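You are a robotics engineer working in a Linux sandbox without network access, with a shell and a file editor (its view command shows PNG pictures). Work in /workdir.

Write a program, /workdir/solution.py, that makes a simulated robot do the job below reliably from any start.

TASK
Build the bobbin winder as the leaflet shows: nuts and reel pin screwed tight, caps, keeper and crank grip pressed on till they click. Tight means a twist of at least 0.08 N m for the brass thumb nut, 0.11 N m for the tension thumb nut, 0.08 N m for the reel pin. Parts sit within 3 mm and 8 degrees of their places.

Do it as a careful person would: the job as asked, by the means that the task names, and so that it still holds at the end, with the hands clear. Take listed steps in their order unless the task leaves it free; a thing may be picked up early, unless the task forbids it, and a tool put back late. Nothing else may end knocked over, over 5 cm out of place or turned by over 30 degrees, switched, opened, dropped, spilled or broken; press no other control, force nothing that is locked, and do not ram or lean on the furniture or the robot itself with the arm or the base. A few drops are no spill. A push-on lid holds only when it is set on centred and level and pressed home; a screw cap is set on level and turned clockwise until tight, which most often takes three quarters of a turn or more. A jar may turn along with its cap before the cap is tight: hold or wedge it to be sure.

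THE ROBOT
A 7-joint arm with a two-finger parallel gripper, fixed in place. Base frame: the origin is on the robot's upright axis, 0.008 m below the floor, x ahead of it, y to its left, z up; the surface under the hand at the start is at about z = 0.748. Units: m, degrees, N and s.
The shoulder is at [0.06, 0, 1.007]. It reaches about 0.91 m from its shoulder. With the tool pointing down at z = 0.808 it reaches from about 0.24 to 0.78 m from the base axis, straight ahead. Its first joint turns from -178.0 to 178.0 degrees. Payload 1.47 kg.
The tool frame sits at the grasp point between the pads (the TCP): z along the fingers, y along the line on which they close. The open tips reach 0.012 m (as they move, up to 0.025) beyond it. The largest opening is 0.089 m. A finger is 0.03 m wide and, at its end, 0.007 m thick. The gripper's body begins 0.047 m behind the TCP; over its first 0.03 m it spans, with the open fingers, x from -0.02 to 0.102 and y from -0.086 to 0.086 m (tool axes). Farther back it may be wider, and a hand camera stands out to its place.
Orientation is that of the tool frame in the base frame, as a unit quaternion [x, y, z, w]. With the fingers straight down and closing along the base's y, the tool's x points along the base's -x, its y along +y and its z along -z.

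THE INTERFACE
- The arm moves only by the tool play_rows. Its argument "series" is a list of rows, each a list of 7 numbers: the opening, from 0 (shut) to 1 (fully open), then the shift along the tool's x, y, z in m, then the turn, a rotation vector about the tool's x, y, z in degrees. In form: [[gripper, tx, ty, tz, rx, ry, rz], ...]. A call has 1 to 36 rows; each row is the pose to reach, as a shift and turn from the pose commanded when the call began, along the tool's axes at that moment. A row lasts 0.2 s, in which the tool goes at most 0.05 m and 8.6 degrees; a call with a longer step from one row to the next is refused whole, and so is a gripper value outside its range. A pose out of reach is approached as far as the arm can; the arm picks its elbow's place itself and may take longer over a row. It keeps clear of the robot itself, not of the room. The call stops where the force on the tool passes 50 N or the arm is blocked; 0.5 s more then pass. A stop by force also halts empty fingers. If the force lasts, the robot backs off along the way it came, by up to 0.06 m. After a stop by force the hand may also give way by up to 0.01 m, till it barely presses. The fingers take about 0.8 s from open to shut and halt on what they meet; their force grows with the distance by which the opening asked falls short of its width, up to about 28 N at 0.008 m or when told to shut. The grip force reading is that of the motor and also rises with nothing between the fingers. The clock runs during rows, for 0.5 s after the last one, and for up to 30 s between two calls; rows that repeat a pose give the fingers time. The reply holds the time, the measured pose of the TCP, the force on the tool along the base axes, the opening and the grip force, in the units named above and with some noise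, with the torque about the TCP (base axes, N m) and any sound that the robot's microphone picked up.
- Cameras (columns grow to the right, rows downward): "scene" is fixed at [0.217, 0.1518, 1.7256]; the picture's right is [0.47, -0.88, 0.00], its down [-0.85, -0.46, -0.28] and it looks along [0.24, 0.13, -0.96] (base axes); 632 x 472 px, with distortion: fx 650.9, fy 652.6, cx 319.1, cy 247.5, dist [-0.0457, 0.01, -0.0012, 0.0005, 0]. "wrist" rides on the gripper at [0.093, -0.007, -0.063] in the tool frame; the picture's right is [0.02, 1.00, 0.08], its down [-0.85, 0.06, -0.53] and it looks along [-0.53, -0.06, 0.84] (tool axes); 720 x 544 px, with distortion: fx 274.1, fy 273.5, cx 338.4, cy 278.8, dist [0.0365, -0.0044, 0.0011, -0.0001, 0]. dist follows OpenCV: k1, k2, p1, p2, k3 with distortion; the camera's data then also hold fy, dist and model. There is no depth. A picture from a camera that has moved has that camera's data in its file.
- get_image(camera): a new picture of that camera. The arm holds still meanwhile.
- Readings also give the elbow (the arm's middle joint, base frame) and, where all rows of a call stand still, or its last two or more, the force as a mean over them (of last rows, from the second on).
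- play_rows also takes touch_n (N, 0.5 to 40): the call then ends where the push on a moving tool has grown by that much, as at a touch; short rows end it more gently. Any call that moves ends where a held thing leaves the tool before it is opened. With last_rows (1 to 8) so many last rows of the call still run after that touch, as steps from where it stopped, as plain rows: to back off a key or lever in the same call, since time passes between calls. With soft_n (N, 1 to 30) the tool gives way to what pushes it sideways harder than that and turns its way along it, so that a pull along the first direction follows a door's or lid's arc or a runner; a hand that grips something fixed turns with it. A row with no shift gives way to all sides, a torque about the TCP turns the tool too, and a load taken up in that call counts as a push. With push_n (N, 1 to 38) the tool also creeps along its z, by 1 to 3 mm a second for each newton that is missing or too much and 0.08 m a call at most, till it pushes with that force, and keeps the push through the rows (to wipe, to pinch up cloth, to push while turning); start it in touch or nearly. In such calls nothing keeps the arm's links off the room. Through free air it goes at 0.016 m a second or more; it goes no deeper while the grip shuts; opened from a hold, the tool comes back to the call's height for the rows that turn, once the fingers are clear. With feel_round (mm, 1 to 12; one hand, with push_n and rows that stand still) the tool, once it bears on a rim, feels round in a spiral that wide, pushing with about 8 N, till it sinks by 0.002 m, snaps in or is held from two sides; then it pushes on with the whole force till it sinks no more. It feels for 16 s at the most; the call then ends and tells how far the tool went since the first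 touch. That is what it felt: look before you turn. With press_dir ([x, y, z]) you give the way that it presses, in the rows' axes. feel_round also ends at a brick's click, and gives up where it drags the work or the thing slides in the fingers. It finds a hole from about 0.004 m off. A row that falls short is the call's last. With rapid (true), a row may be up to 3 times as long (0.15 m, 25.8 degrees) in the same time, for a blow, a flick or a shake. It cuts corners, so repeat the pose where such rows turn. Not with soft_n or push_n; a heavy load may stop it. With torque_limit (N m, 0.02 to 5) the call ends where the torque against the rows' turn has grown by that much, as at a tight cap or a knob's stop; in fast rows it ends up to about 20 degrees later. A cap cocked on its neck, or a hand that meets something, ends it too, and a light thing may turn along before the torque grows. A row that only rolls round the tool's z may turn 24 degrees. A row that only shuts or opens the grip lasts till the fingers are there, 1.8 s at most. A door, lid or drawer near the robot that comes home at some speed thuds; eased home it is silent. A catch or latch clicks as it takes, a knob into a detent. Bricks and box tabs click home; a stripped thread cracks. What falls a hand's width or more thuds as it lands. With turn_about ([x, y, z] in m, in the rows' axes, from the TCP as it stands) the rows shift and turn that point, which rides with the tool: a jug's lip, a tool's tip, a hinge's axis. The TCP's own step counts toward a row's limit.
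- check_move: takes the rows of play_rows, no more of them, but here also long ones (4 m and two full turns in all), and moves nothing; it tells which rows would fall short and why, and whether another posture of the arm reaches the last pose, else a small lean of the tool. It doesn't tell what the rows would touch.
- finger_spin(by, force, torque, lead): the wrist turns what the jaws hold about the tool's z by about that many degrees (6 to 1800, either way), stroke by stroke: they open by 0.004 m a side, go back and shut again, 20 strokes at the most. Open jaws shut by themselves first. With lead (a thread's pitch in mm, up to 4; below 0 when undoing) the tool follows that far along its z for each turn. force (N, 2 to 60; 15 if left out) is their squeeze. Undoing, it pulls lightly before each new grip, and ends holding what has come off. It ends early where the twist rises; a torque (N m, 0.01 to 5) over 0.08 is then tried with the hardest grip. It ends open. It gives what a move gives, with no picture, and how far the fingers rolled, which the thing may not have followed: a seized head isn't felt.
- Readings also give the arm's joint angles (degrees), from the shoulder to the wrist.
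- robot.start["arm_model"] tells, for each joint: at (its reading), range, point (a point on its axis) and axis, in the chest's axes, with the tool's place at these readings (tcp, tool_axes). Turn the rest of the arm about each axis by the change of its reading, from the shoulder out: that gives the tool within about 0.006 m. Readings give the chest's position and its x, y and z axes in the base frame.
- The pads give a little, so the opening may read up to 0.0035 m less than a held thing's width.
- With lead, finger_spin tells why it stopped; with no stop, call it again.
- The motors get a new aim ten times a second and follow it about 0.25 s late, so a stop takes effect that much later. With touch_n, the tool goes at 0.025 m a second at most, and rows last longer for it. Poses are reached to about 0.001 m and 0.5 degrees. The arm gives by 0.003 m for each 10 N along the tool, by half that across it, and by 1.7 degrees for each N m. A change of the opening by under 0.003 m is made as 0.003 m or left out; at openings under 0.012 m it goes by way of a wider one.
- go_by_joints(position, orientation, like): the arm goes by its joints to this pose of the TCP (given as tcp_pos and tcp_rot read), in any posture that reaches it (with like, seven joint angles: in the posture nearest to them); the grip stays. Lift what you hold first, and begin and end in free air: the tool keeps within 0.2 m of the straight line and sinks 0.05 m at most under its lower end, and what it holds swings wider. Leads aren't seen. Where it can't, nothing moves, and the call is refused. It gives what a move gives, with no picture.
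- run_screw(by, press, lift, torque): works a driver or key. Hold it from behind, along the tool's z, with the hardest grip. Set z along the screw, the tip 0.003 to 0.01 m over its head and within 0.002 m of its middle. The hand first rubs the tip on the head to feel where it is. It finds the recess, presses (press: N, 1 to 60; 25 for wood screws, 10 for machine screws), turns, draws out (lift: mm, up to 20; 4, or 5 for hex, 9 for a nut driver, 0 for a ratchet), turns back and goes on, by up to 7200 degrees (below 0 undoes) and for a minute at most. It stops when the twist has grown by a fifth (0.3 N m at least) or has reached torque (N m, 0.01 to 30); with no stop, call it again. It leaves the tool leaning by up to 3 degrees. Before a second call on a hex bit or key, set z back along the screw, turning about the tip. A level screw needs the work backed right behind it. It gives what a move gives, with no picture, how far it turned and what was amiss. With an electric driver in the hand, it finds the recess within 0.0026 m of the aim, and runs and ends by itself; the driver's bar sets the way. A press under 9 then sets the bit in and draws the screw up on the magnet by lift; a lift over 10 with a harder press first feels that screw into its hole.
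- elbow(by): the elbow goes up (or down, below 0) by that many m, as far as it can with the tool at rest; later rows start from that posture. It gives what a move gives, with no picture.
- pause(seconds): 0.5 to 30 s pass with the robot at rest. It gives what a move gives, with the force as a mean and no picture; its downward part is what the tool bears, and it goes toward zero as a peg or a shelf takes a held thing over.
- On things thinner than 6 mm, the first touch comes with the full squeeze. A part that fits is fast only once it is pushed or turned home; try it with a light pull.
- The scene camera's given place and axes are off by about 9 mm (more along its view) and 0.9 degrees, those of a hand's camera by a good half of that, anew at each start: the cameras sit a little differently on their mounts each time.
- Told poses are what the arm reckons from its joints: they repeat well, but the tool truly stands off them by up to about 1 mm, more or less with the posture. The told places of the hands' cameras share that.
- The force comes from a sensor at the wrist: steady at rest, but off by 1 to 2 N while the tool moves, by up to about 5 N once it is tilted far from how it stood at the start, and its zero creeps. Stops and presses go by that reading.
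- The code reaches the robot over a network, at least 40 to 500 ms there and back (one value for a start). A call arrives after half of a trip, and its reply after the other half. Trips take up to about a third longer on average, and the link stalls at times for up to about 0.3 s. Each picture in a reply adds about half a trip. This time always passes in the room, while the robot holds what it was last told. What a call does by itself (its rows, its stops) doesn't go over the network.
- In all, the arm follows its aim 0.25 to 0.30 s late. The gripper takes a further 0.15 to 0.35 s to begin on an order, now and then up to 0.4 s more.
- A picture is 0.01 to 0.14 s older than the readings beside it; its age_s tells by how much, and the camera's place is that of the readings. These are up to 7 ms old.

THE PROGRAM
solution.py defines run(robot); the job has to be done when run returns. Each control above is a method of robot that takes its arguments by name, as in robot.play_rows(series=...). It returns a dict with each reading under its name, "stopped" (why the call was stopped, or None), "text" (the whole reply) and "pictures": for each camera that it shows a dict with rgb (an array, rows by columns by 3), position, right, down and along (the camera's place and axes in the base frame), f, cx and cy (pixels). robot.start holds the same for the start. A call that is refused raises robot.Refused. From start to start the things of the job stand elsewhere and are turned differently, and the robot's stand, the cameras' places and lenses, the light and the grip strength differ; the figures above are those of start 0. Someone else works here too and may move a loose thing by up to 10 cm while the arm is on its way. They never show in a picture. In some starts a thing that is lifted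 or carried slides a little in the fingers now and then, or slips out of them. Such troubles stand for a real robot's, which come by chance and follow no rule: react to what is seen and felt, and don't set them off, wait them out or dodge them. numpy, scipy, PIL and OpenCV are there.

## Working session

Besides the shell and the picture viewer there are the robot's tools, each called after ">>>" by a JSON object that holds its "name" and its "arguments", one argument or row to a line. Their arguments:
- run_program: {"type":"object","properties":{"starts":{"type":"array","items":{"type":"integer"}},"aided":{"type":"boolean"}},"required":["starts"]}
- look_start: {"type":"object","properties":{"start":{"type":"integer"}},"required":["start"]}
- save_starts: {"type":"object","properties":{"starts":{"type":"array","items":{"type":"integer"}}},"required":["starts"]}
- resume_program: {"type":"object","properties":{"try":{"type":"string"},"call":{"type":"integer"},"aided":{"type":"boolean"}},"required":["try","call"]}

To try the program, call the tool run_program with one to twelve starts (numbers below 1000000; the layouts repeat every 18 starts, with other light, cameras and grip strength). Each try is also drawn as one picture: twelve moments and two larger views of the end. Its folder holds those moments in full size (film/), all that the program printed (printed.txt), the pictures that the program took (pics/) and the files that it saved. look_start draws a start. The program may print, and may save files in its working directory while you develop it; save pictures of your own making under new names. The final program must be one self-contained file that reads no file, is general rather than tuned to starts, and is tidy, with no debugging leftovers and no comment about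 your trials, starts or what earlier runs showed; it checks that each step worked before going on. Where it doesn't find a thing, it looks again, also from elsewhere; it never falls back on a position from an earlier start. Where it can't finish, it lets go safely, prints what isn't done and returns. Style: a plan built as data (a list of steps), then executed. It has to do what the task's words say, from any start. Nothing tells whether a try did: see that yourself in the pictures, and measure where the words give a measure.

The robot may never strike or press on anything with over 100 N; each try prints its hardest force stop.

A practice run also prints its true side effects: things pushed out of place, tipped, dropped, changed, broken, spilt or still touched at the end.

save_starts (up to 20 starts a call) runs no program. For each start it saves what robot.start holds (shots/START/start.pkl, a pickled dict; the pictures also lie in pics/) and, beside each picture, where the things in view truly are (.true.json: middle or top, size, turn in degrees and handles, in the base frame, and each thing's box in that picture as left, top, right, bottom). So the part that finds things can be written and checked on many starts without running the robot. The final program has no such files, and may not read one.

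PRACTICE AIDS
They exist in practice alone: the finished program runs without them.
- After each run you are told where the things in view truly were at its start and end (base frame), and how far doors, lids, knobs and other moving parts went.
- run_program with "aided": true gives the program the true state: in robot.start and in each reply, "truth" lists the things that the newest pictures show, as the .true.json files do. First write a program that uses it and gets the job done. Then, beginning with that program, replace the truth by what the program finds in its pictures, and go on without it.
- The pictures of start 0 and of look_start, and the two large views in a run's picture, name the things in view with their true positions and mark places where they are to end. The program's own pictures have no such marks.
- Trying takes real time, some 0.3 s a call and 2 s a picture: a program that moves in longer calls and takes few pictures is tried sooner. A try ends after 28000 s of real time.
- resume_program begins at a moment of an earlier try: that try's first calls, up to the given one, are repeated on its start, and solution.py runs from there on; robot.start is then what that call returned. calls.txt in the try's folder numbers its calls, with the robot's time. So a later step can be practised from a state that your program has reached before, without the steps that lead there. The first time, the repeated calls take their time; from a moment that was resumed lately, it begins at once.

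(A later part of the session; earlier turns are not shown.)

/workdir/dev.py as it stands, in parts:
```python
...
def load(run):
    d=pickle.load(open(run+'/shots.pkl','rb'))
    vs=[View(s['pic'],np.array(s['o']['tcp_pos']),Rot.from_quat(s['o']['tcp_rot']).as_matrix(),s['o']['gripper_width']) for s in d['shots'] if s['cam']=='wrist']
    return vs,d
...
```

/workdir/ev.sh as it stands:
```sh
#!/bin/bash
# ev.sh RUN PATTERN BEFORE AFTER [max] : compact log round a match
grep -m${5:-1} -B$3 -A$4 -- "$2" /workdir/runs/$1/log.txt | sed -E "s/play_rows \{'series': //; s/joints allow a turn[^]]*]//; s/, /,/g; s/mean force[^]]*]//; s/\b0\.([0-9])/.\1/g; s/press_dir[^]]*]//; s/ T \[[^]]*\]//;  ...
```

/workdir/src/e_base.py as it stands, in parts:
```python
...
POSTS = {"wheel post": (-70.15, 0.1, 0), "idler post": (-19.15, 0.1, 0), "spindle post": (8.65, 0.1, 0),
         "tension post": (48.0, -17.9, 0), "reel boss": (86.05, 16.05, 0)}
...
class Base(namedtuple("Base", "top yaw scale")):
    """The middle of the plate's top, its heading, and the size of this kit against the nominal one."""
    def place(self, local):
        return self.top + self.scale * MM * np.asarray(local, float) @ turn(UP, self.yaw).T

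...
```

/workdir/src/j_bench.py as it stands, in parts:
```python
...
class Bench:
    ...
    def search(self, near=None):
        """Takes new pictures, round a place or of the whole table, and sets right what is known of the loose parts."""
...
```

```bash
cd /workdir && cat dev.py | head -60; cat look.py
```

```text
import glob,pickle,json,sys,time,os
for _f in sorted(glob.glob('/workdir/src/*.py')): exec(compile(open(_f).read(),_f,'exec'))
np.set_printoptions(precision=2,suppress=True,linewidth=200)
def load(run):
    d=pickle.load(open(run+'/shots.pkl','rb'))
    vs=[View(s['pic'],np.array(s['o']['tcp_pos']),Rot.from_quat(s['o']['tcp_rot']).as_matrix(),s['o']['gripper_width']) for s in d['shots'] if s['cam']=='wrist']
    return vs,d
def save(name,im): cv2.imwrite('/workdir/v/'+name+'.png',np.ascontiguousarray(np.clip(im,0,255).astype(np.uint8)[...,::-1] if im.ndim==3 else np.clip(im,0,255).astype(np.uint8)))
def grid(ims,cols):
    ims=list(ims)
    while len(ims)%cols: ims.append(ims[0]*0)
    return np.vstack([np.hstack(ims[i:i+cols]) for i in range(0,len(ims),cols)])
def survey(i): return load(glob.glob(f'/workdir/runs/00[56]_start{i}')[0])
def cal(i):
    d=pickle.load(open(glob.glob(f'/workdir/runs/00[56]_start{i}')[0]+'/shots.pkl','rb')); b,m=pickle.load(open('/workdir/cal.pkl','rb'))[i]
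    vs=[View(s['pic'],np.array(s['o']['tcp_pos']),Rot.from_quat(s['o']['tcp_rot']).as_matrix(),s['o']['gripper_width'],m) for s in d['shots']]
    return vs,d,Base(*b)
def crop(v,body,size=220,draw=True,pad=1.25,gamma=.8,others=()):
    """upright virtual close-up of a body"""
    m=body.middle; f=unit(m-v.eye); r=unit(np.cross(f,UP+1e-3*v.axes[:,1])); d=np.cross(f,r); h=np.hypot(body.radius,body.height/2)*pad+.002
    a=(np.arange(size)+.5)/size*2-1; P=m+h*(a[None,:,None]*r+a[:,None,None]*d)
    im=cv2.remap(v.rgb,v.project(P).astype(np.float32),None,cv2.INTER_CUBIC); im=(255*(im/255.)**gamma).astype(np.uint8)
    if draw:
        for b,col in zip([body,*others],[(0,255,0),(255,0,255),(0,255,255),(255,255,0)]*3):
            p,_=b.edges(v.eye); p=p[v.shows(v.project(p))]; q=p-v.eye; q=v.eye+q*((m-v.eye)@f/(q@f))[:,None]-m
            for x,y in zip(q@r,q@d): cv2.circle(im,(int((x/h+1)*size/2),int((y/h+1)*size/2)),1,col,-1)
    return im
def label(im,t,y=12):
    im=np.ascontiguousarray(im); cv2.putText(im,str(t),(2,y),0,.4,(0,0,0),3); cv2.putText(im,str(t),(2,y),0,.4,(255,255,0),1); return im
def nearest(vs,p,n):
    return sorted([v for v in vs if v.shows(v.project(p[None]),25)[0]],key=lambda v:np.linalg.norm(v.eye-p))[:n]
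def truth_bodies(d,b):
    out=[]
    for name,ts in d['truth'].items():
        if name not in SHAPES: continue
        for t in ts:
            c=np.array(t['centre']); c[2]+=b.table-d['truth']['winder base'][0]['foot_top_z'][0]
            if any(o.name==name and np.linalg.norm((o.middle-c)[:2])<.006 for o,_ in out): continue
            B=Body(name,c,UP,b.scale)
            B=B._replace(foot=c-UP*t['size'][2]/2) if name=='hand wheel' else B.posed(c)
            out.append((B,t))
    return out
def scene(i):
    vs,d,b=cal(i); vs=vs[1:18]; L=pickle.load(open('/workdir/leaf.pkl','rb')); lf=Stand(*L[i]); w=paper_colour(vs,lf)
    st=[lf]+find_neighbours(vs,lf)
    for v in vs: v.white,v.screens=w,st
    return vs,d,b,st
WANT=['spacer collar']*2+['tension disc']+list(OUTLINES)
def rundir(n,start=''): return sorted(glob.glob(f'/workdir/runs/{n:03d}_start{start}'+('*' if start=='' else '')))[0]
class Run:
    def __init__(s,n,start=''):
        s.d=d=pickle.load(open(rundir(n,start)+'/shots.pkl','rb')); s.base=Base(*d['base']); s.stands=[Stand(*t) for t in d['stands']]
        s.loose=[Body(*t) for t in d['loose']]; s.fitted=[Body(*t) for t in d['fitted']]; s.n=len(d['shots'])
    def view(s,k):
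        t=s.d['shots'][k]; pic=dict(t['pic']); pic['rgb']=cv2.imdecode(pic['rgb'],1)
        v=View(pic,np.array(t['o']['tcp_pos']),Rot.from_quat(t['o']['tcp_rot']).as_matrix(),t['o']['gripper_width'],s.d['mount']); v.white,v.screens=s.d['white'],s.stands; return v
    def views(s,a=0,b=None): return [s.view(k) for k in range(s.n)[a:b]]
Bench.on_table=lambda b,d,a:b.stands[0].place(d,a)
"""look.py name:run:start:x,y,z:from:to ... -> crops of a place"""
from dev import *
ims=[]
for a in sys.argv[1:]:
    name,n,st,c,n0,n1=a.split(':'); r=Run(int(n),st); S=r.d['shots']; c=np.array(eval(c))*MM
    ks=[k for k,s in enumerate(S) if int(n0)<=s['n']<=int(n1)]
    print(a,[(t['centre'],t['yaw'],t['tilt']) for k in ks for t in S[k]['truth'] or [] if t['name']==name][-1:],[(np.round(b.middle*1e3).tolist(),round(b.tilt),round(bearing(b.axis))) for b in r.loose if b.name==name])
    b=Body('hand wheel',c,UP,1).posed(c); vs=nearest([r.view(k) for k in ks[-40:]],c,6)
    ims+=[label(crop(v,b,300,False,float(os.environ.get('Z',1.7))),name+st) for v in (vs[0],vs[-1])]
save('a',grid(ims,4))
```

```bash
cd /workdir && cat > t51.py <<'E'
import pickle,glob,numpy as np,re
for f in sorted(glob.glob('runs/02[0-9]_*/shots.pkl')):
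    try: d=pickle.load(open(f,'rb'))
    except Exception as e: continue
    if not any(n=='thread reel' for n,_ in d['built']): continue
    out=[]
    st=[s['n'] for s in d['states']]
    for s in d['shots']:
        if len(st)>17 and s['n']>=st[17]-1:
            T={t['name']:t for t in s['truth'] or []}
            if 'felt washer' in T and 'reel pin' in T:
                e=(np.array(T['felt washer']['centre'])-T['reel pin']['centre'])*1e3
                v=(round(float(np.hypot(*e[:2]))),round(T['felt washer']['tilt']))
                if not out or out[-1][1]!=v: out.append((s['n']-st[17],v))
    log=open(f.replace('shots.pkl','log.txt')).read()
    a=log.split('STEP felt washer')[-1].split('STEP reel cap')[0]
    L=a.split('\n'); info=[]
    for i,l in enumerate(L):
        if l.startswith('# left'): info.append((round(float(l.split()[2]),1),'T' if 'stopped' in L[i-1] else '-',re.search(r'F \[(.*?)\]',L[i-1]).group(1)))
    print(f[5:-10],out,info)
E
python3 t51.py
```

```text
Traceback (most recent call last):
  File "/workdir/t51.py", line 5, in <module>
    if not any(n=='thread reel' for n,_ in d['built']): continue
                                           ~^^^^^^^^^
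KeyError: 'built'
```

```bash
cd /workdir && sed -i "s/d\['built'\]/d.get('built',[])/; s/^    out=\[\]/    if 'states' not in d: continue\n    out=[]/" t51.py && python3 t51.py | cut -c1-200
```

```text
021_start58 [] [(0.3, 'T', '0.3, 0.2, -0.3'), (-0.0, 'T', '0.6, -1.0, -0.9')]
021_start61 [] [(0.5, 'T', '0.1, 0.1, 0.8'), (0.7, 'T', '0.1, 0.5, 1.2')]
021_start62 [] [(0.7, 'T', '-0.3, 0.3, 0.0'), (0.3, 'T', '-0.6, 0.5, 0.8')]
021_start64 [] [(0.8, 'T', '-0.4, 0.4, -0.4'), (0.3, 'T', '-0.3, 0.4, 0.0')]
021_start70 [] [(0.3, 'T', '0.4, -0.4, 0.9'), (0.3, 'T', '0.3, -0.2, 0.6')]
022_start75 [] [(-0.1, 'T', '-0.1, 0.9, -1.0'), (0.2, 'T', '0.7, 0.3, -0.8')]
022_start77 [] [(0.4, 'T', '0.4, -1.3, 0.4'), (0.3, 'T', '0.4, -1.3, 0.8')]
022_start89 [] [(0.8, 'T', '0.0, -0.6, -0.4'), (0.6, 'T', '-0.1, -0.6, -0.4')]
023_start74 [] [(0.7, 'T', '0.6, -0.2, 0.2'), (0.2, 'T', '0.5, -0.3, 0.0')]
023_start78 [] [(0.1, 'T', '0.4, 0.6, -0.3'), (0.3, 'T', '0.2, 1.0, -0.4')]
023_start81 [] [(0.7, 'T', '0.1, 0.5, -0.4'), (-0.3, 'T', '0.3, 0.6, -0.5')]
023_start83 [] [(0.5, 'T', '0.0, 0.5, 1.0'), (0.7, 'T', '-0.8, 0.0, 1.0')]
023_start86 [] [(-0.1, 'T', '-0.8, -0.3, 1.3'), (0.5, 'T', '-1.0, -0.2, 1.4')]
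023_start87 [] [(0.3, 'T', '-0.6, -0.4, 0.1'), (0.2, 'T', '-0.4, -0.3, 0.1')]
024_start103 [] [(0.6, 'T', '-0.1, -0.4, 1.2'), (0.5, 'T', '-0.6, 0.2, 1.1')]
024_start1035 [] [(0.8, 'T', '-0.3, -0.1, 1.3'), (-0.7, '-', '-2.1, -2.5, 4.7')]
024_start1052 [] [(-0.4, 'T', '0.0, -0.5, -0.7'), (-0.2, 'T', '-0.3, -0.3, -0.1')]
024_start90 [] [(0.5, 'T', '-0.1, -0.4, 0.2'), (0.5, 'T', '0.0, -0.2, 0.1')]
024_start91 [] [(0.1, 'T', '0.3, 0.7, 0.1'), (-0.1, 'T', '0.0, 0.3, 0.5')]
024_start933 [] [(0.6, 'T', '-0.9, 0.1, 0.5'), (-0.5, 'T', '-1.3, 0.1, 0.5')]
025_start110 [] [(0.7, '-', '1.2, -2.6, 0.8'), (-0.1, '-', '0.3, -0.9, -1.2')]
025_start1833 [] [(0.3, '-', '-1.4, 0.0, 1.6'), (-0.3, '-', '-0.1, -1.1, 0.1')]
026_start1803 [] [(0.6, 'T', '-0.3, 0.3, 0.4'), (0.5, '-', '-0.9, 0.1, 1.1')]
026_start1810 [] [(0.1, '-', '0.3, -0.1, 1.4'), (-0.2, '-', '0.5, 0.0, -0.2')]
026_start1845 [(3, (0, 0))] [(0.5, '-', '-1.1, -1.1, 1.6'), (-0.3, '-', '-0.6, -0.3, -1.1')]
026_start1847 [] [(0.5, '-', '-2.3, 1.6, 4.7'), (0.2, 'T', '-1.0, 0.2, 0.9')]
026_start1854 [] [(0.4, '-', '-0.2, 0.8, -0.4'), (0.6, 'T', '0.2, 0.6, 0.2')]
026_start1861 [] [(0.5, 'T', '-1.2, 1.4, -0.5'), (0.0, '-', '-1.7, 1.2, 1.3')]
026_start1879 [] [(0.3, '-', '-0.9, -0.6, 2.0'), (1.3, 'T', '-0.6, -0.9, 0.0')]
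026_start1891 [] [(0.5, '-', '-0.5, -0.4, 3.2'), (-0.2, '-', '0.0, 0.1, 1.0')]
026_start911 [] [(0.7, '-', '0.2, 0.5, 2.9'), (-0.0, '-', '1.3, 1.4, 0.7')]
026_start975 [(18, (1, 0))] [(0.3, '-', '2.4, 1.0, 1.4'), (0.9, '-', '-1.0, -1.1, 2.6')]
```

```bash
cd /workdir && cat > t51.py <<'E'
from dev import *
for f in sorted(glob.glob('runs/02[0-9]_*/shots.pkl')):
    try: d=pickle.load(open(f,'rb'))
    except Exception as e: continue
    if not any(n=='thread reel' for n,_ in d.get('built',[])) or 'states' not in d: continue
    out=[]; b=Base(*d['base']); c=b.place(POSTS['reel boss'])
    st=[s['n'] for s in d['states']]
    for s in d['shots']:
        if len(st)>17 and s['n']>=st[17]-1:
            T={t['name']:t for t in s['truth'] or []}
            if 'felt washer' in T:
                e=(np.array(T['felt washer']['centre'])-c)*1e3
                v=(round(float(np.hypot(*e[:2]))),round(T['felt washer']['tilt']))
                if not out or out[-1][2]!=v: out.append([s['n']-st[17],0,v])
                out[-1][1]=s['n']-st[17]
    print(f[5:-10],out,st[18]-st[17])
E
python3 t51.py | cut -c1-200; Z=0.8 python3 look.py "felt washer:26:1847:555,188,790:993:1100" "felt washer:26:1847:555,188,790:929:931"
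```

```text
021_start58 [[0, 43, (1, 0)]] 14
021_start61 [[0, 25, (0, 0)], [43, 45, (2, 0)]] 14
021_start62 [[0, 41, (0, 0)]] 14
021_start64 [[0, 9, (1, 0)], [14, 39, (0, 0)]] 14
021_start70 [[0, 42, (1, 0)]] 17
022_start75 [[0, 60, (0, 0)]] 14
022_start77 [[0, 40, (0, 0)]] 14
022_start89 [[0, 41, (0, 0)]] 14
023_start74 [[0, 39, (1, 0)]] 14
023_start78 [[0, 23, (1, 0)], [42, 44, (0, 0)]] 14
023_start81 [[0, 40, (1, 0)]] 14
023_start83 [[0, 18, (0, 0)]] 14
023_start86 [[0, 40, (1, 0)]] 14
023_start87 [[0, 41, (0, 0)]] 14
024_start103 [[0, 43, (0, 0)]] 16
024_start1035 [[0, 9, (2, 0)], [18, 45, (0, 0)]] 18
024_start1052 [[0, 125, (1, 0)]] 18
024_start90 [[0, 45, (1, 0)]] 18
024_start91 [[0, 45, (1, 0)]] 15
024_start933 [[0, 10, (1, 0)], [19, 48, (0, 0)]] 19
025_start110 [[0, 64, (0, 0)]] 16
025_start1833 [[0, 48, (0, 0)]] 15
026_start1803 [[0, 67, (1, 0)]] 15
026_start1810 [[0, 91, (1, 0)]] 66
026_start1845 [[0, 122, (1, 0)]] 16
026_start1847 [[0, 58, (0, 0)], [64, 93, (11, 2)]] 64
026_start1854 [[0, 120, (1, 0)]] 67
026_start1861 [[0, 49, (1, 0)]] 19
026_start1879 [[0, 49, (1, 0)]] 19
026_start1891 [[0, 46, (1, 0)]] 19
026_start911 [[0, 191, (0, 0)]] 90
026_start975 [[0, 63, (1, 0)]] 15
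felt washer:26:1847:555,188,790:993:1100 [([0.556, 0.177, 0.778], -168.0, 2)] []
felt washer:26:1847:555,188,790:929:931 [([0.556, 0.188, 0.778], 123.0, 0)] []
```

View /workdir/v/a.png

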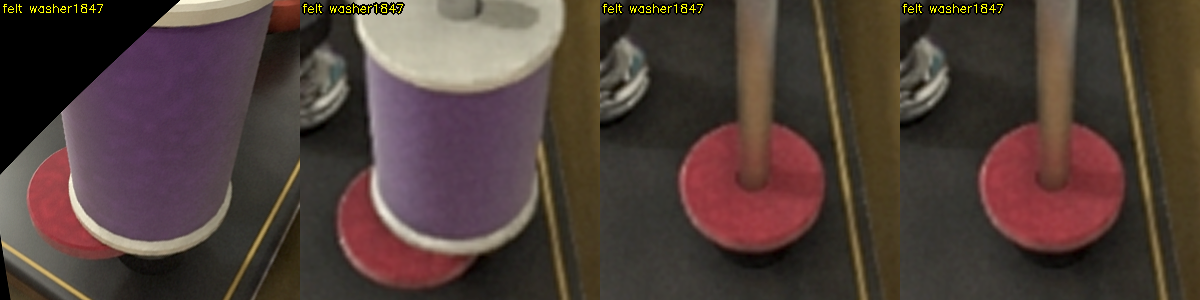

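```bash
cd /workdir && ./ev.sh 026_start1861 "passed its limit" 14 4 | cut -c1-200; grep -n "unwound" runs/026*/log.txt | cut -c1-150 | head
```

```text
381 PIC 73
382 t804 24} [.4829,.2535,.8523] h0 p0 F [-.6,.3,-.6] w .0888 .1 J29,12,1 
383 PIC 74
# crank .3823620888034611
384 t806 2} [.4828,.2533,.8718] h0 p0 F [-.4,.5,-.6] w .0888 .0 J29,10,1 
385 t808 2} [.4829,.2535,.8721] h0 p0 F [-.3,.4,-.7] w .0252 .0 J29,10,1 
386 t812 17} [.3028,.2533,.8033] h-86 p20 F [-.6,.5,-.3] w .0252 .1 J39,6,13 
# take crank grip 0 [] hold [-14.33 0. 29.82] [-86. 20.]
387 PIC 75
# seen .27 [-.46 1.22]
388 t814 6,touch_n: 5} [.3031,.2482,.7868] h-86 p20 F [-.4,.5,-.8] w .0252 .1 J39,7,12 
389 t816 5,touch_n: 5} [.3036,.2446,.7777] h-86 p20 F [-.4,.7,-.5] w .0252 .1 J39,8,12 
390 t818 2} [.3036,.2451,.7778] h-86 p20 F [-.4,.9,.0] w .0144 28.0 J39,8,12 
391 t819 3} [.3028,.2453,.8027] h-86 p20 F [-.4,.7,-.6] w .0144 27.7 J39,4,13 
392 t823 15} [.3478,.2716,.7815] h-136 p-42 F [-1.2,-.4,1.2] w .0144 27.7 J30,20,12 (the readings are from after the stop); 
# TROUBLE the arm stopped short (stopped in row 15: the force on the tool passed its limit at 50 N (the readings are from after the stop); 
393 t834 36} [.5039,.1513,.8275] h-117 p-33 F [-.2,.7,-.4] w .014 27.9 J-1,6,15 
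394 t836 5} [.5078,.1438,.8153] h-100 p-60 F [-.5,.7,-.6] w .014 27.8 J-14,21,11 
395 t839 26,touch_n: 3} [.5075,.1442,.792] h-100 p-60 F [-.7,.7,-.2] w .014 27.8 J-14,24,11 stopped in row 14: TOUCH; 
runs/026_start1845/log.txt:146:# unwound [  44.8    1.8    8.4  121.2   -0.1   57.1 -104.5]
runs/026_start1845/log.txt:246:# unwound [-156.2    1.5  176.3  124.9   -0.1   56.8 -107.6]
runs/026_start1845/log.txt:259:# unwound [  37.7    1.7   15.5  121.5   -0.2   56.8 -104.6]
runs/026_start1879/log.txt:400:# unwound [ 14.3  -2.1  -4.5 125.3  -0.2  57.1 111.4]
```

```bash
cd /workdir && cat src/b_kin.py src/i_space.py src/k_grasp.py
```

```text
class Chain:
    """Kinematics of the arm, for many postures at once. Angles are in degrees."""

    def __init__(self, start):
        model = start["arm_model"]
        chest = np.array(start["chest position"])
        self.rest = np.array(model["at"])
        self.limits = np.array(model["range"])
        self.points = np.array(model["point"]) + chest
        self.axes = unit(model["axis"])
        self.tcp = np.array(model["tcp"]) + chest
        self.tool = Rot.from_matrix(np.array(model["tool_axes"]).T).as_matrix()

    def forward(self, q):
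        """Tool positions and axes, and each joint's point and axis."""
        change = np.radians(np.atleast_2d(q) - self.rest)
        R, t = np.tile(np.eye(3), (len(change), 1, 1)), np.zeros((len(change), 3))
        points, axes = [], []
        for point, axis, angle in zip(self.points, self.axes, change.T):
            points.append(R @ point + t)
            axes.append(R @ axis)
            R = R @ Rot.from_rotvec(angle[:, None] * axis).as_matrix()
            t = points[-1] - R @ point
        return R @ self.tcp + t, R @ self.tool, np.stack(points, 1), np.stack(axes, 1)

    def inverse(self, p, R):
        """Postures with the elbow straight up, and how many degrees each is from a limit (below 0: out of reach)."""
        p, R = np.reshape(p, (-1, 3)), np.reshape(R, (-1, 3, 3))
        wrist = p - 0.25 * R[:, :, 2] - self.points[0]
        q = np.tile([0.0, 15.0, 0.0, 110.0, 0.0, 60.0, 0.0], (len(p), 1))
        q[:, 0] = bearing(wrist.T)
        q[:, 6] = wrap(q[:, 0] - bearing(R[:, :, 1].T) - 90.0)
        free = [0, 1, 3, 4, 5, 6]
        for _ in range(30):
            at, axes_now, points, axes = self.forward(q)
            miss = np.hstack([p - at, 0.3 * Rot.from_matrix(R @ axes_now.transpose(0, 2, 1)).as_rotvec()])
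            if np.abs(miss).max() < 1e-5:
                break
            J = np.concatenate([np.cross(axes, at[:, None] - points), 0.3 * axes], 2)[:, free]
            step = np.linalg.solve(J @ J.transpose(0, 2, 1) + 1e-4 * np.eye(6), J @ miss[:, :, None])[:, :, 0]
            q[:, free] += np.degrees(step / np.maximum(1.0, np.abs(step).max(1, keepdims=True) / 0.4))
            q[:, 3] = np.maximum(q[:, 3], 25.0)
        q[:, 6] = wrap(q[:, 6])
        margin = np.minimum(q - self.limits[:, 0], self.limits[:, 1] - q).min(1)
        margin = np.minimum(margin, q[:, 3] - 28.0)
        return q, np.where(np.abs(miss).max(1) < 3e-4, margin, -1.0)


FULL_WIDTH = 0.0888


def tip_reach(width):
    """How far the finger tips stand beyond the TCP at that opening."""
    return np.sqrt(0.055 ** 2 - (width / 2 - 0.009) ** 2) - 0.0299


def finger_boxes(width, inner=None):
    """Boxes (low and high corner, tool frame) round the fingers as they go from that opening to the inner one."""
    out, tip = width / 2, tip_reach(width)
    face = out if inner is None else inner / 2
    end = max(tip, tip_reach(2 * face))
    one = np.array([[[-0.016, face, tip - 0.012], [0.016, out + 0.0075, end]],
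                    [[-0.016, face, tip - 0.030], [0.016, out + 0.012, end - 0.012]],
                    [[-0.016, face, tip - 0.045], [0.016, out + 0.020, end - 0.030]],
                    [[-0.016, face + 0.002, tip - 0.075], [0.016, out + 0.038, end - 0.043]],
                    [[-0.016, min(face, 0.015), -0.100], [0.016, out + 0.042, end - 0.055]]])
    return np.concatenate([one, np.sort(one * [1, -1, 1], axis=1)])


# Corners, behind and left of the middle of the leaflet's lower edge, beyond which the arm doesn't go.
WALLS = np.array([(0.146, -9.0), (0.096, 0.306), (0.030, 0.420)])
NO_BOXES = np.zeros((0, 2, 3))


def box_distances(points, boxes):
    """For points (..., n, 3), the least distance of any of them from any box; below 0 inside one."""
    gaps = np.abs(points[..., None, :] - boxes.mean(1)) - (boxes[:, 1] - boxes[:, 0]) / 2
    return (np.linalg.norm(np.maximum(gaps, 0), axis=-1) + np.minimum(gaps.max(-1), 0)).min((-1, -2), initial=1.0)


def box_points(boxes, count):
    shares = np.array(list(itertools.product(np.linspace(0, 1, count), repeat=3)))
    return (boxes[:, :1] + shares * (boxes[:, 1:] - boxes[:, :1])).reshape(-1, 3)


def heading_and_pitch(R):
    heading = bearing(R[:, 1]) - 90
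    return heading, np.degrees(np.arctan2(R[:, 2] @ level(heading), -R[2, 2]))


class Space:
    """Where the hand can go, given the leaflets, the table's height and points on the small things."""

    def __init__(self, arm, stands, table, ground, points):
        self.arm, self.stands, self.table, self.ground, self.points = arm, stands, table, ground, points
        self.housing = np.array([[[-0.040, -0.054, -0.150], [0.040, 0.054, -0.075]],
                                 [[-0.060, -0.032, -0.132], [0.000, 0.032, -0.080]],
                                 [[-0.048, -0.048, -0.240], [0.048, 0.048, -0.150]],
                                 [[0.000, -0.020, -0.175], [arm.camera[0] + 0.02, 0.020, arm.camera[2] - 0.02]],
                                 arm.camera + [[-0.020, -0.024, -0.050], [0.034, 0.024, -0.012]],
                                 arm.camera + [[-0.022, -0.024, -0.012], [0.014, 0.024, 0.017]]])

    def from_tall_things(self, points):
        """How far points are from the leaflets, from the wall, and from whatever stands out from it past the table's end."""
        spot = ((points - self.stands[0].foot) @ turn(UP, self.stands[0].heading))[..., None, :2]
        walls = (WALLS - spot).max(-1).min(-1)
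        return np.min([walls] + [stand.distance(points) for stand in self.stands], 0)

    def postures(self, p, R):
        """The arm's postures for these poses, and whether each is within reach and keeps the arm clear."""
        q, margin = self.arm.chain.inverse(p, R)
        joints = self.arm.chain.forward(q)[2][:, 3:]
        links = np.concatenate([joints, (joints[:, 1:] + joints[:, :-1]) / 2], 1)
        fine = (margin > 6) & (np.abs(q[:, 6]) < 162) & (links[..., 2].min(1) > self.table + 0.075)
        for back, least in ((0.13, 0.195), (0.25, 0.175)):
            fine &= apart(p - back * R[:, :, 2], self.arm.chain.points[0]) > least
        return q, fine & (self.from_tall_things(links).min(1) > 0.055)

    def clearance(self, p, R, fingers, held=NO_BOXES):
        """For each pose, how far the hand stays from things; the bulk of the hand has to keep further off."""
        near, bulk = np.concatenate([fingers, held]), self.housing + [[-0.003], [0.003]]
        boxes = np.concatenate([near, bulk])
        outline = p[:, None] + box_points(boxes, 3) @ R.transpose(0, 2, 1)
        lowest = outline[:, -27 * len(bulk):]
        gaps = [(lowest[..., 2] - self.ground(lowest)).min(1), self.from_tall_things(outline).min(1)]
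        low, high = outline.min(1) - 0.015, outline.max(1) + 0.015
        gaps.append([box_distances((self.points[((self.points > a) & (self.points < b)).all(1)] - at) @ axes, boxes)
                     for at, axes, a, b in zip(p, R, low, high)])
        return np.min(gaps, 0)

    def allows(self, poses, fingers, least=0.002):
        """Whether the hand can be in each of these poses."""
        p, R = (np.array(column) for column in zip(*poses))
        return self.postures(p, R)[1] & (self.clearance(p, R, fingers) > least)

    def pick_of(self, poses, fingers, costs=0.0, least=0.0008):
        """The roomiest and handiest of these poses, or None if the hand can be in none."""
        p, R = (np.array(column) for column in zip(*poses))
        q, fine = self.postures(p, R)
        room = np.full(len(p), -1.0)
        room[fine] = self.clearance(p[fine], R[fine], fingers) if fine.any() else []
        costs = costs + self.awkwardness(q, room)
        return poses[np.where(room > least, costs, np.inf).argmin()] if room.max() > least else None

    def awkwardness(self, q, room):
        roll = q[:, 6]
        return 4 * ramp(room, 0.008, 0) ** 2 + np.abs(roll - self.arm.joints[6]) / 400 + ramp(np.abs(roll), 110, 170)

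    def route(self, goal, lowest, held=NO_BOXES):
        """Waypoints to a pose; None if no way is free."""
        return Trip(self, goal, lowest, held).waypoints()


class Trip:
    """A way for the hand to a pose, by stations of x, y, z, heading and pitch. Away from its ends it keeps above a height."""

    def __init__(self, space, goal, lowest, held):
        self.space, self.lowest, self.boxes = space, lowest, (finger_boxes(space.arm.width), held)
        self.ends = np.array([[*p, *heading_and_pitch(R)] for p, R in (space.arm.pose, goal)])
        outward = bearing(self.ends.T)
        self.ends[:, 3] = outward + (self.ends[:, 3] - outward) % 360
        self.room_at_ends = space.clearance(*self.poses(self.ends), *self.boxes)

    def poses(self, stations):
        return stations[:, :3], np.array([facing(*angles) for angles in stations[:, 3:]])

    def strides(self, a, b, length=0.016):
        return np.maximum(np.linalg.norm((a - b)[..., :3], axis=-1) / length, np.linalg.norm((a - b)[..., 3:], axis=-1) / 8)

    def stations(self, corners, length=0.016):
        legs = [np.linspace(a, b, int(self.strides(a, b, length)) + 2)[1:] for a, b in zip(corners, corners[1:])]
        return np.vstack([corners[0], *legs])

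    def open_at(self, stations):
        """Whether the hand can pass each of these stations."""
        (p, R), from_ends = self.poses(stations), self.strides(stations[:, None], self.ends)
        q, fine = self.space.postures(p, R)
        fine[1:] &= np.abs(np.diff(q, axis=0)).max(1) < 45
        fine |= from_ends[:, 0] < 3 * (not fine[0])
        slopes = self.ends[:, 2] + 0.5 * np.maximum(apart(p[:, None], self.ends[:, :3]) - 0.03, 0)
        fine &= p[:, 2] > np.minimum(slopes.min(1), max(self.lowest, self.ends[:, 2].min())) - MM
        least = (self.room_at_ends + MM * np.maximum(from_ends - 6, -1)).min(1).clip(max=0.009)
        return fine & (self.space.clearance(p, R, *self.boxes) > least)

    def is_open(self, corners):
        return self.open_at(self.stations(corners)).all()

    def over_the_top(self):
        """Corners of a way that goes up, across and down, as low as things allow; None if there is none."""
        for height in max(*self.ends[:, 2], self.lowest) + np.array([0, 0.02, 0.04, 0.07, 0.11]):
            corners = self.ends[[0, 0, 1, 1]]
            corners[1:3, 2] = height
            if self.is_open(corners):
                return list(corners)
        return None

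    def round_about(self):
        """Corners of a way found by branching out from both ends at random till the branches meet; None if they don't."""
        chance, trees = np.random.default_rng(0), [[[end]] for end in self.ends]
        leaflet = self.space.stands[0]
        alongs = np.sort((self.ends[:, :3] - leaflet.foot) @ level(leaflet.heading + 90))
        for side, scope in zip([0, 1] * 200, np.linspace(0.02, 0.3, 400)):
            right, left = np.clip(alongs + [-scope, scope], -0.26, 0.26)
            deep, along, rise, heading, pitch = chance.uniform((-0.31, right, 0, 40, -30), (-0.05, left, 0.6 * scope, 320, 10))
            place = leaflet.place(deep, along) + (0.08 + rise) * UP
            aim = np.array([*place, bearing(place) + heading, pitch])
            way = min(trees[side], key=lambda way: self.strides(way[-1], aim) * chance.uniform(1, 2))
            stations = self.stations([way[-1], np.where(chance.random(4)[[0, 0, 1, 2, 3]] < 0.6, aim, way[-1])])
            stations = leading(stations, self.open_at(stations))
            if len(stations) > 2:
                way = way + [stations[-2]]
                trees[side].append(way)
                other = min(trees[1 - side], key=lambda other: self.strides(other[-1], way[-1]))
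                if self.is_open([way[-1], other[-1]]):
                    return self.shortened((other + way[::-1]) if side else (way + other[::-1]))
        return None

    def shortened(self, corners):
        for k in range(len(corners) - 2, 0, -1):
            if self.is_open([corners[k - 1], corners[k + 1]]):
                del corners[k]
        return corners

    def waypoints(self):
        corners = self.over_the_top() or self.round_about()
        return corners and list(zip(*self.poses(self.stations(corners, 0.028))))


# Half the width of a pad.
PAD = 0.015
# How much wider than a part the fingers open to go round it.
SLACK = 0.010
# The least and the most that the hand can pitch close to the table.
PITCHES = (-60, 24)
# How far a part is lifted before it is carried.
LIFT = 0.025
Grasp = namedtuple("Grasp", "pose hold slack")


def grip_width(body):
    return 2 * body.band[0] * MM * body.scale


def fingers_round(body, slack=SLACK):
    return finger_boxes(grip_width(body) + slack, grip_width(body))


def tip_corners(body, slack=SLACK):
    """Points on the ends of the fingers, both shut on a part and opened round it."""
    half = grip_width(body) / 2 / MM + np.array([1, slack / 2 / MM + 8])
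    return lattice((-15, 0, 15), np.r_[half, -half], [tip_reach(grip_width(body)) / MM])


def bounds(body):
    points = body.hull()
    return np.array([[points.min(0), points.max(0)]])


def squared(hold):
    """A part between the fingers as it lies once they have shut on it."""
    return hold.posed(hold.middle * [1, 0, 1], hold.axis * [1, 0, 1])


def pitch_for(hold, tilt=0.0):
    """The pitch of the hand, nearest to straight down, at which a held part has that tilt."""
    upright = np.degrees(np.arctan2(-hold.axis[0], -hold.axis[2]))
    return min(wrap(upright + tilt), wrap(upright - tilt), key=abs)


def best_pitch(hold, tilt):
    """The nearest that the hand can come to that pitch close to the table."""
    return np.clip(pitch_for(hold, tilt), PITCHES[0] - 36 * hold.by_shaft, PITCHES[1])


def hover(grasp):
    """The pose short of a grasp from which the fingers slide round the part."""
    p, R = grasp.pose
    return p - R[:, 2] * (tip_reach(grip_width(grasp.hold)) - bounds(grasp.hold)[0, 0, 2] + 0.016), R


def lean_left(hold, tilt):
    """How far a held part stays from that tilt at the hand's best pitch, as a share of what it would fall back from."""
    lean = pitch_for(hold, tilt) - best_pitch(hold, tilt)
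    return abs(lean / (tilt - np.degrees(np.arctan2(grip_width(hold), hold.height))))


def can_rest(hold, tilt):
    """Whether a held part can be set down at that tilt without the fingers touching down first."""
    tips, part = ((points @ facing(0, best_pitch(hold, tilt))[2]).min() for points in (tip_corners(hold), hold.hull()))
    return lean_left(hold, tilt) < 0.72 and tips > part - 0.0015 * (hold.height < 0.005)


def approaches(body, tilt):
    """Yields the tool's axes, with a cost, in which a part can be taken so as to be set down at that tilt."""
    if 1 < body.tilt < 179:
        headings = {bearing(body.axis) + side + skew: abs(skew) / 4 for side in (0, 180) for skew in (0, -7, 7, -14, 14)}
    else:
        headings = dict.fromkeys(range(0, 360, 10), 0.0)
    for (heading, cost), pitch in itertools.product(headings.items(), range(PITCHES[0], PITCHES[1], 10)):
        R = facing(heading, pitch)
        lean = lean_left(body.within(0, R), tilt)
        if lean < 0.7:
            yield R, cost + 6 * lean + (pitch != 0) + max(pitch / 10, -pitch / 20)


def grasps_with(space, body, tilt, slack):
    _, low, high = body.band
    half, tip, fingers = (high - low) / 2 * MM * body.scale, tip_reach(grip_width(body)), fingers_round(body, slack)
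    seats = np.array([(x * MM, 0, tip - depth) for x in (0, -5, 5, -9, 9, -12, 12)
                      for depth in (half, *MM * np.array([-2, -1, 0, 0.5, 1, 2, 3, 4, 6, 8]))])
    R, costs = (np.array(column) for column in zip(*approaches(body, tilt)))
    p = body.at((low + high) / 2) - seats @ R.transpose(0, 2, 1)
    band = seats[:, None] + np.linspace(-half, half, 21)[:, None] * (body.axis @ R)[:, None, None]
    margin = np.minimum(PAD - np.abs(band[..., 0]), tip - band[..., 2])
    covered = (margin > -1e-5).mean(-1) * 2 * half
    corners = p[:, :, None] + (tip_corners(body, slack) @ R.transpose(0, 2, 1))[:, None]
    above = (corners[..., 2] - space.ground(corners)).min(-1)
    fine = (covered > min(0.003, 0.8 * half)) & (margin.max(-1) > min(0.25 * slack, 0.8 * half)) & (above > 0.2 * MM)
    if body.tilt == 0:
        fine &= corners[..., 2].min(-1) > body.at(min(low - 0.1, max(low - 1, 1.2)))[2]
    costs = (3 * ramp(covered, min(2 * half, 0.010), 0) + ramp(margin.max(-1), 0.005, 0.002) + 2 * ramp(above, 1.3 * MM, 0)
             + (np.abs(seats[:, 0]) + np.abs(tip - half - seats[:, 2]) / 2) / 0.015 + costs[:, None])
    costs = np.where(fine, costs, np.inf).reshape(len(R), 7, -1)
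    turns, offsets = np.nonzero(np.isfinite(costs).any(2))
    depths = costs.argmin(2)[turns, offsets]
    p, R, costs = p[turns, offsets * costs.shape[2] + depths], R[turns], costs[turns, offsets, depths]
    if not len(p):
        return
    q, fine = space.postures(p, R)
    waiting = [(costs[k] + space.awkwardness(q[[k]], 1.0)[0], k, False) for k in np.flatnonzero(fine)]
    heapq.heapify(waiting)
    while waiting:
        _, k, checked = heapq.heappop(waiting)
        grasp = Grasp((p[k], R[k]), squared(body.within(p[k], R[k])), slack)
        if not checked:
            room = space.clearance(p[[k]], R[[k]], fingers)[0] if can_rest(grasp.hold, tilt) else 0.0
            if room > 0.5 * MM:
                heapq.heappush(waiting, (costs[k] + space.awkwardness(q[[k]], room)[0], k, True))
        elif space.allows([*between(grasp.pose, hover(grasp), 0.015), (p[k] + LIFT * UP, R[k])], fingers, 0.5 * MM).all():
            yield grasp


def grasps(space, body, tilt=0):
    """Yields the ways in which the hand can take a part so as to set it down at that tilt, the best first."""
    for slack in (SLACK, 0.0039) if next(approaches(body, tilt), None) else ():
        yield from grasps_with(space, body, tilt, slack)


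def way_to_drag(space, body):
    """Poses in which the shut finger tips draw a part away from what hems it in; None if they can't get onto it."""
    points, ways = body.hull(), []
    top = points[points[:, 2] > points[:, 2].max() - MM].mean(0)
    others = KDTree(space.points[space.points[:, 2] > points[:, 2].min(), :2])
    for way in range(0, 360, 15):
        shifts = np.outer(np.linspace(0, 0.03, 11), level(way))
        swept = points + shifts[:, None]
        room = np.minimum(others.query(swept[..., :2])[0], space.from_tall_things(swept)).min(1)
        climb = (space.ground(swept) - swept[..., 2]).max(1)
        if room.min() > min(room[0] - MM, 2 * MM) and climb[3:].max() < 3 * MM:
            ways.append((0.2 * apart(top + shifts[-1], space.stands[0].place(-0.17, 0)) - min(room[-1], 0.025), way, shifts))
    for (_, way, shifts), pitch, swing in itertools.product(sorted(ways), (0, -20, -40), (0, 180, 90, -90, 45, -45, 135, -135)):
        R = facing(way + swing, pitch)
        poses = [(top + shift - R @ [-(PAD - MM) * (pitch < 0), 0, tip_reach(0)], R) for shift in shifts]
        if space.allows([*poses, (poses[0][0] + 0.015 * UP, R)], finger_boxes(0), 0.5 * MM).all():
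            return poses
    return None
```

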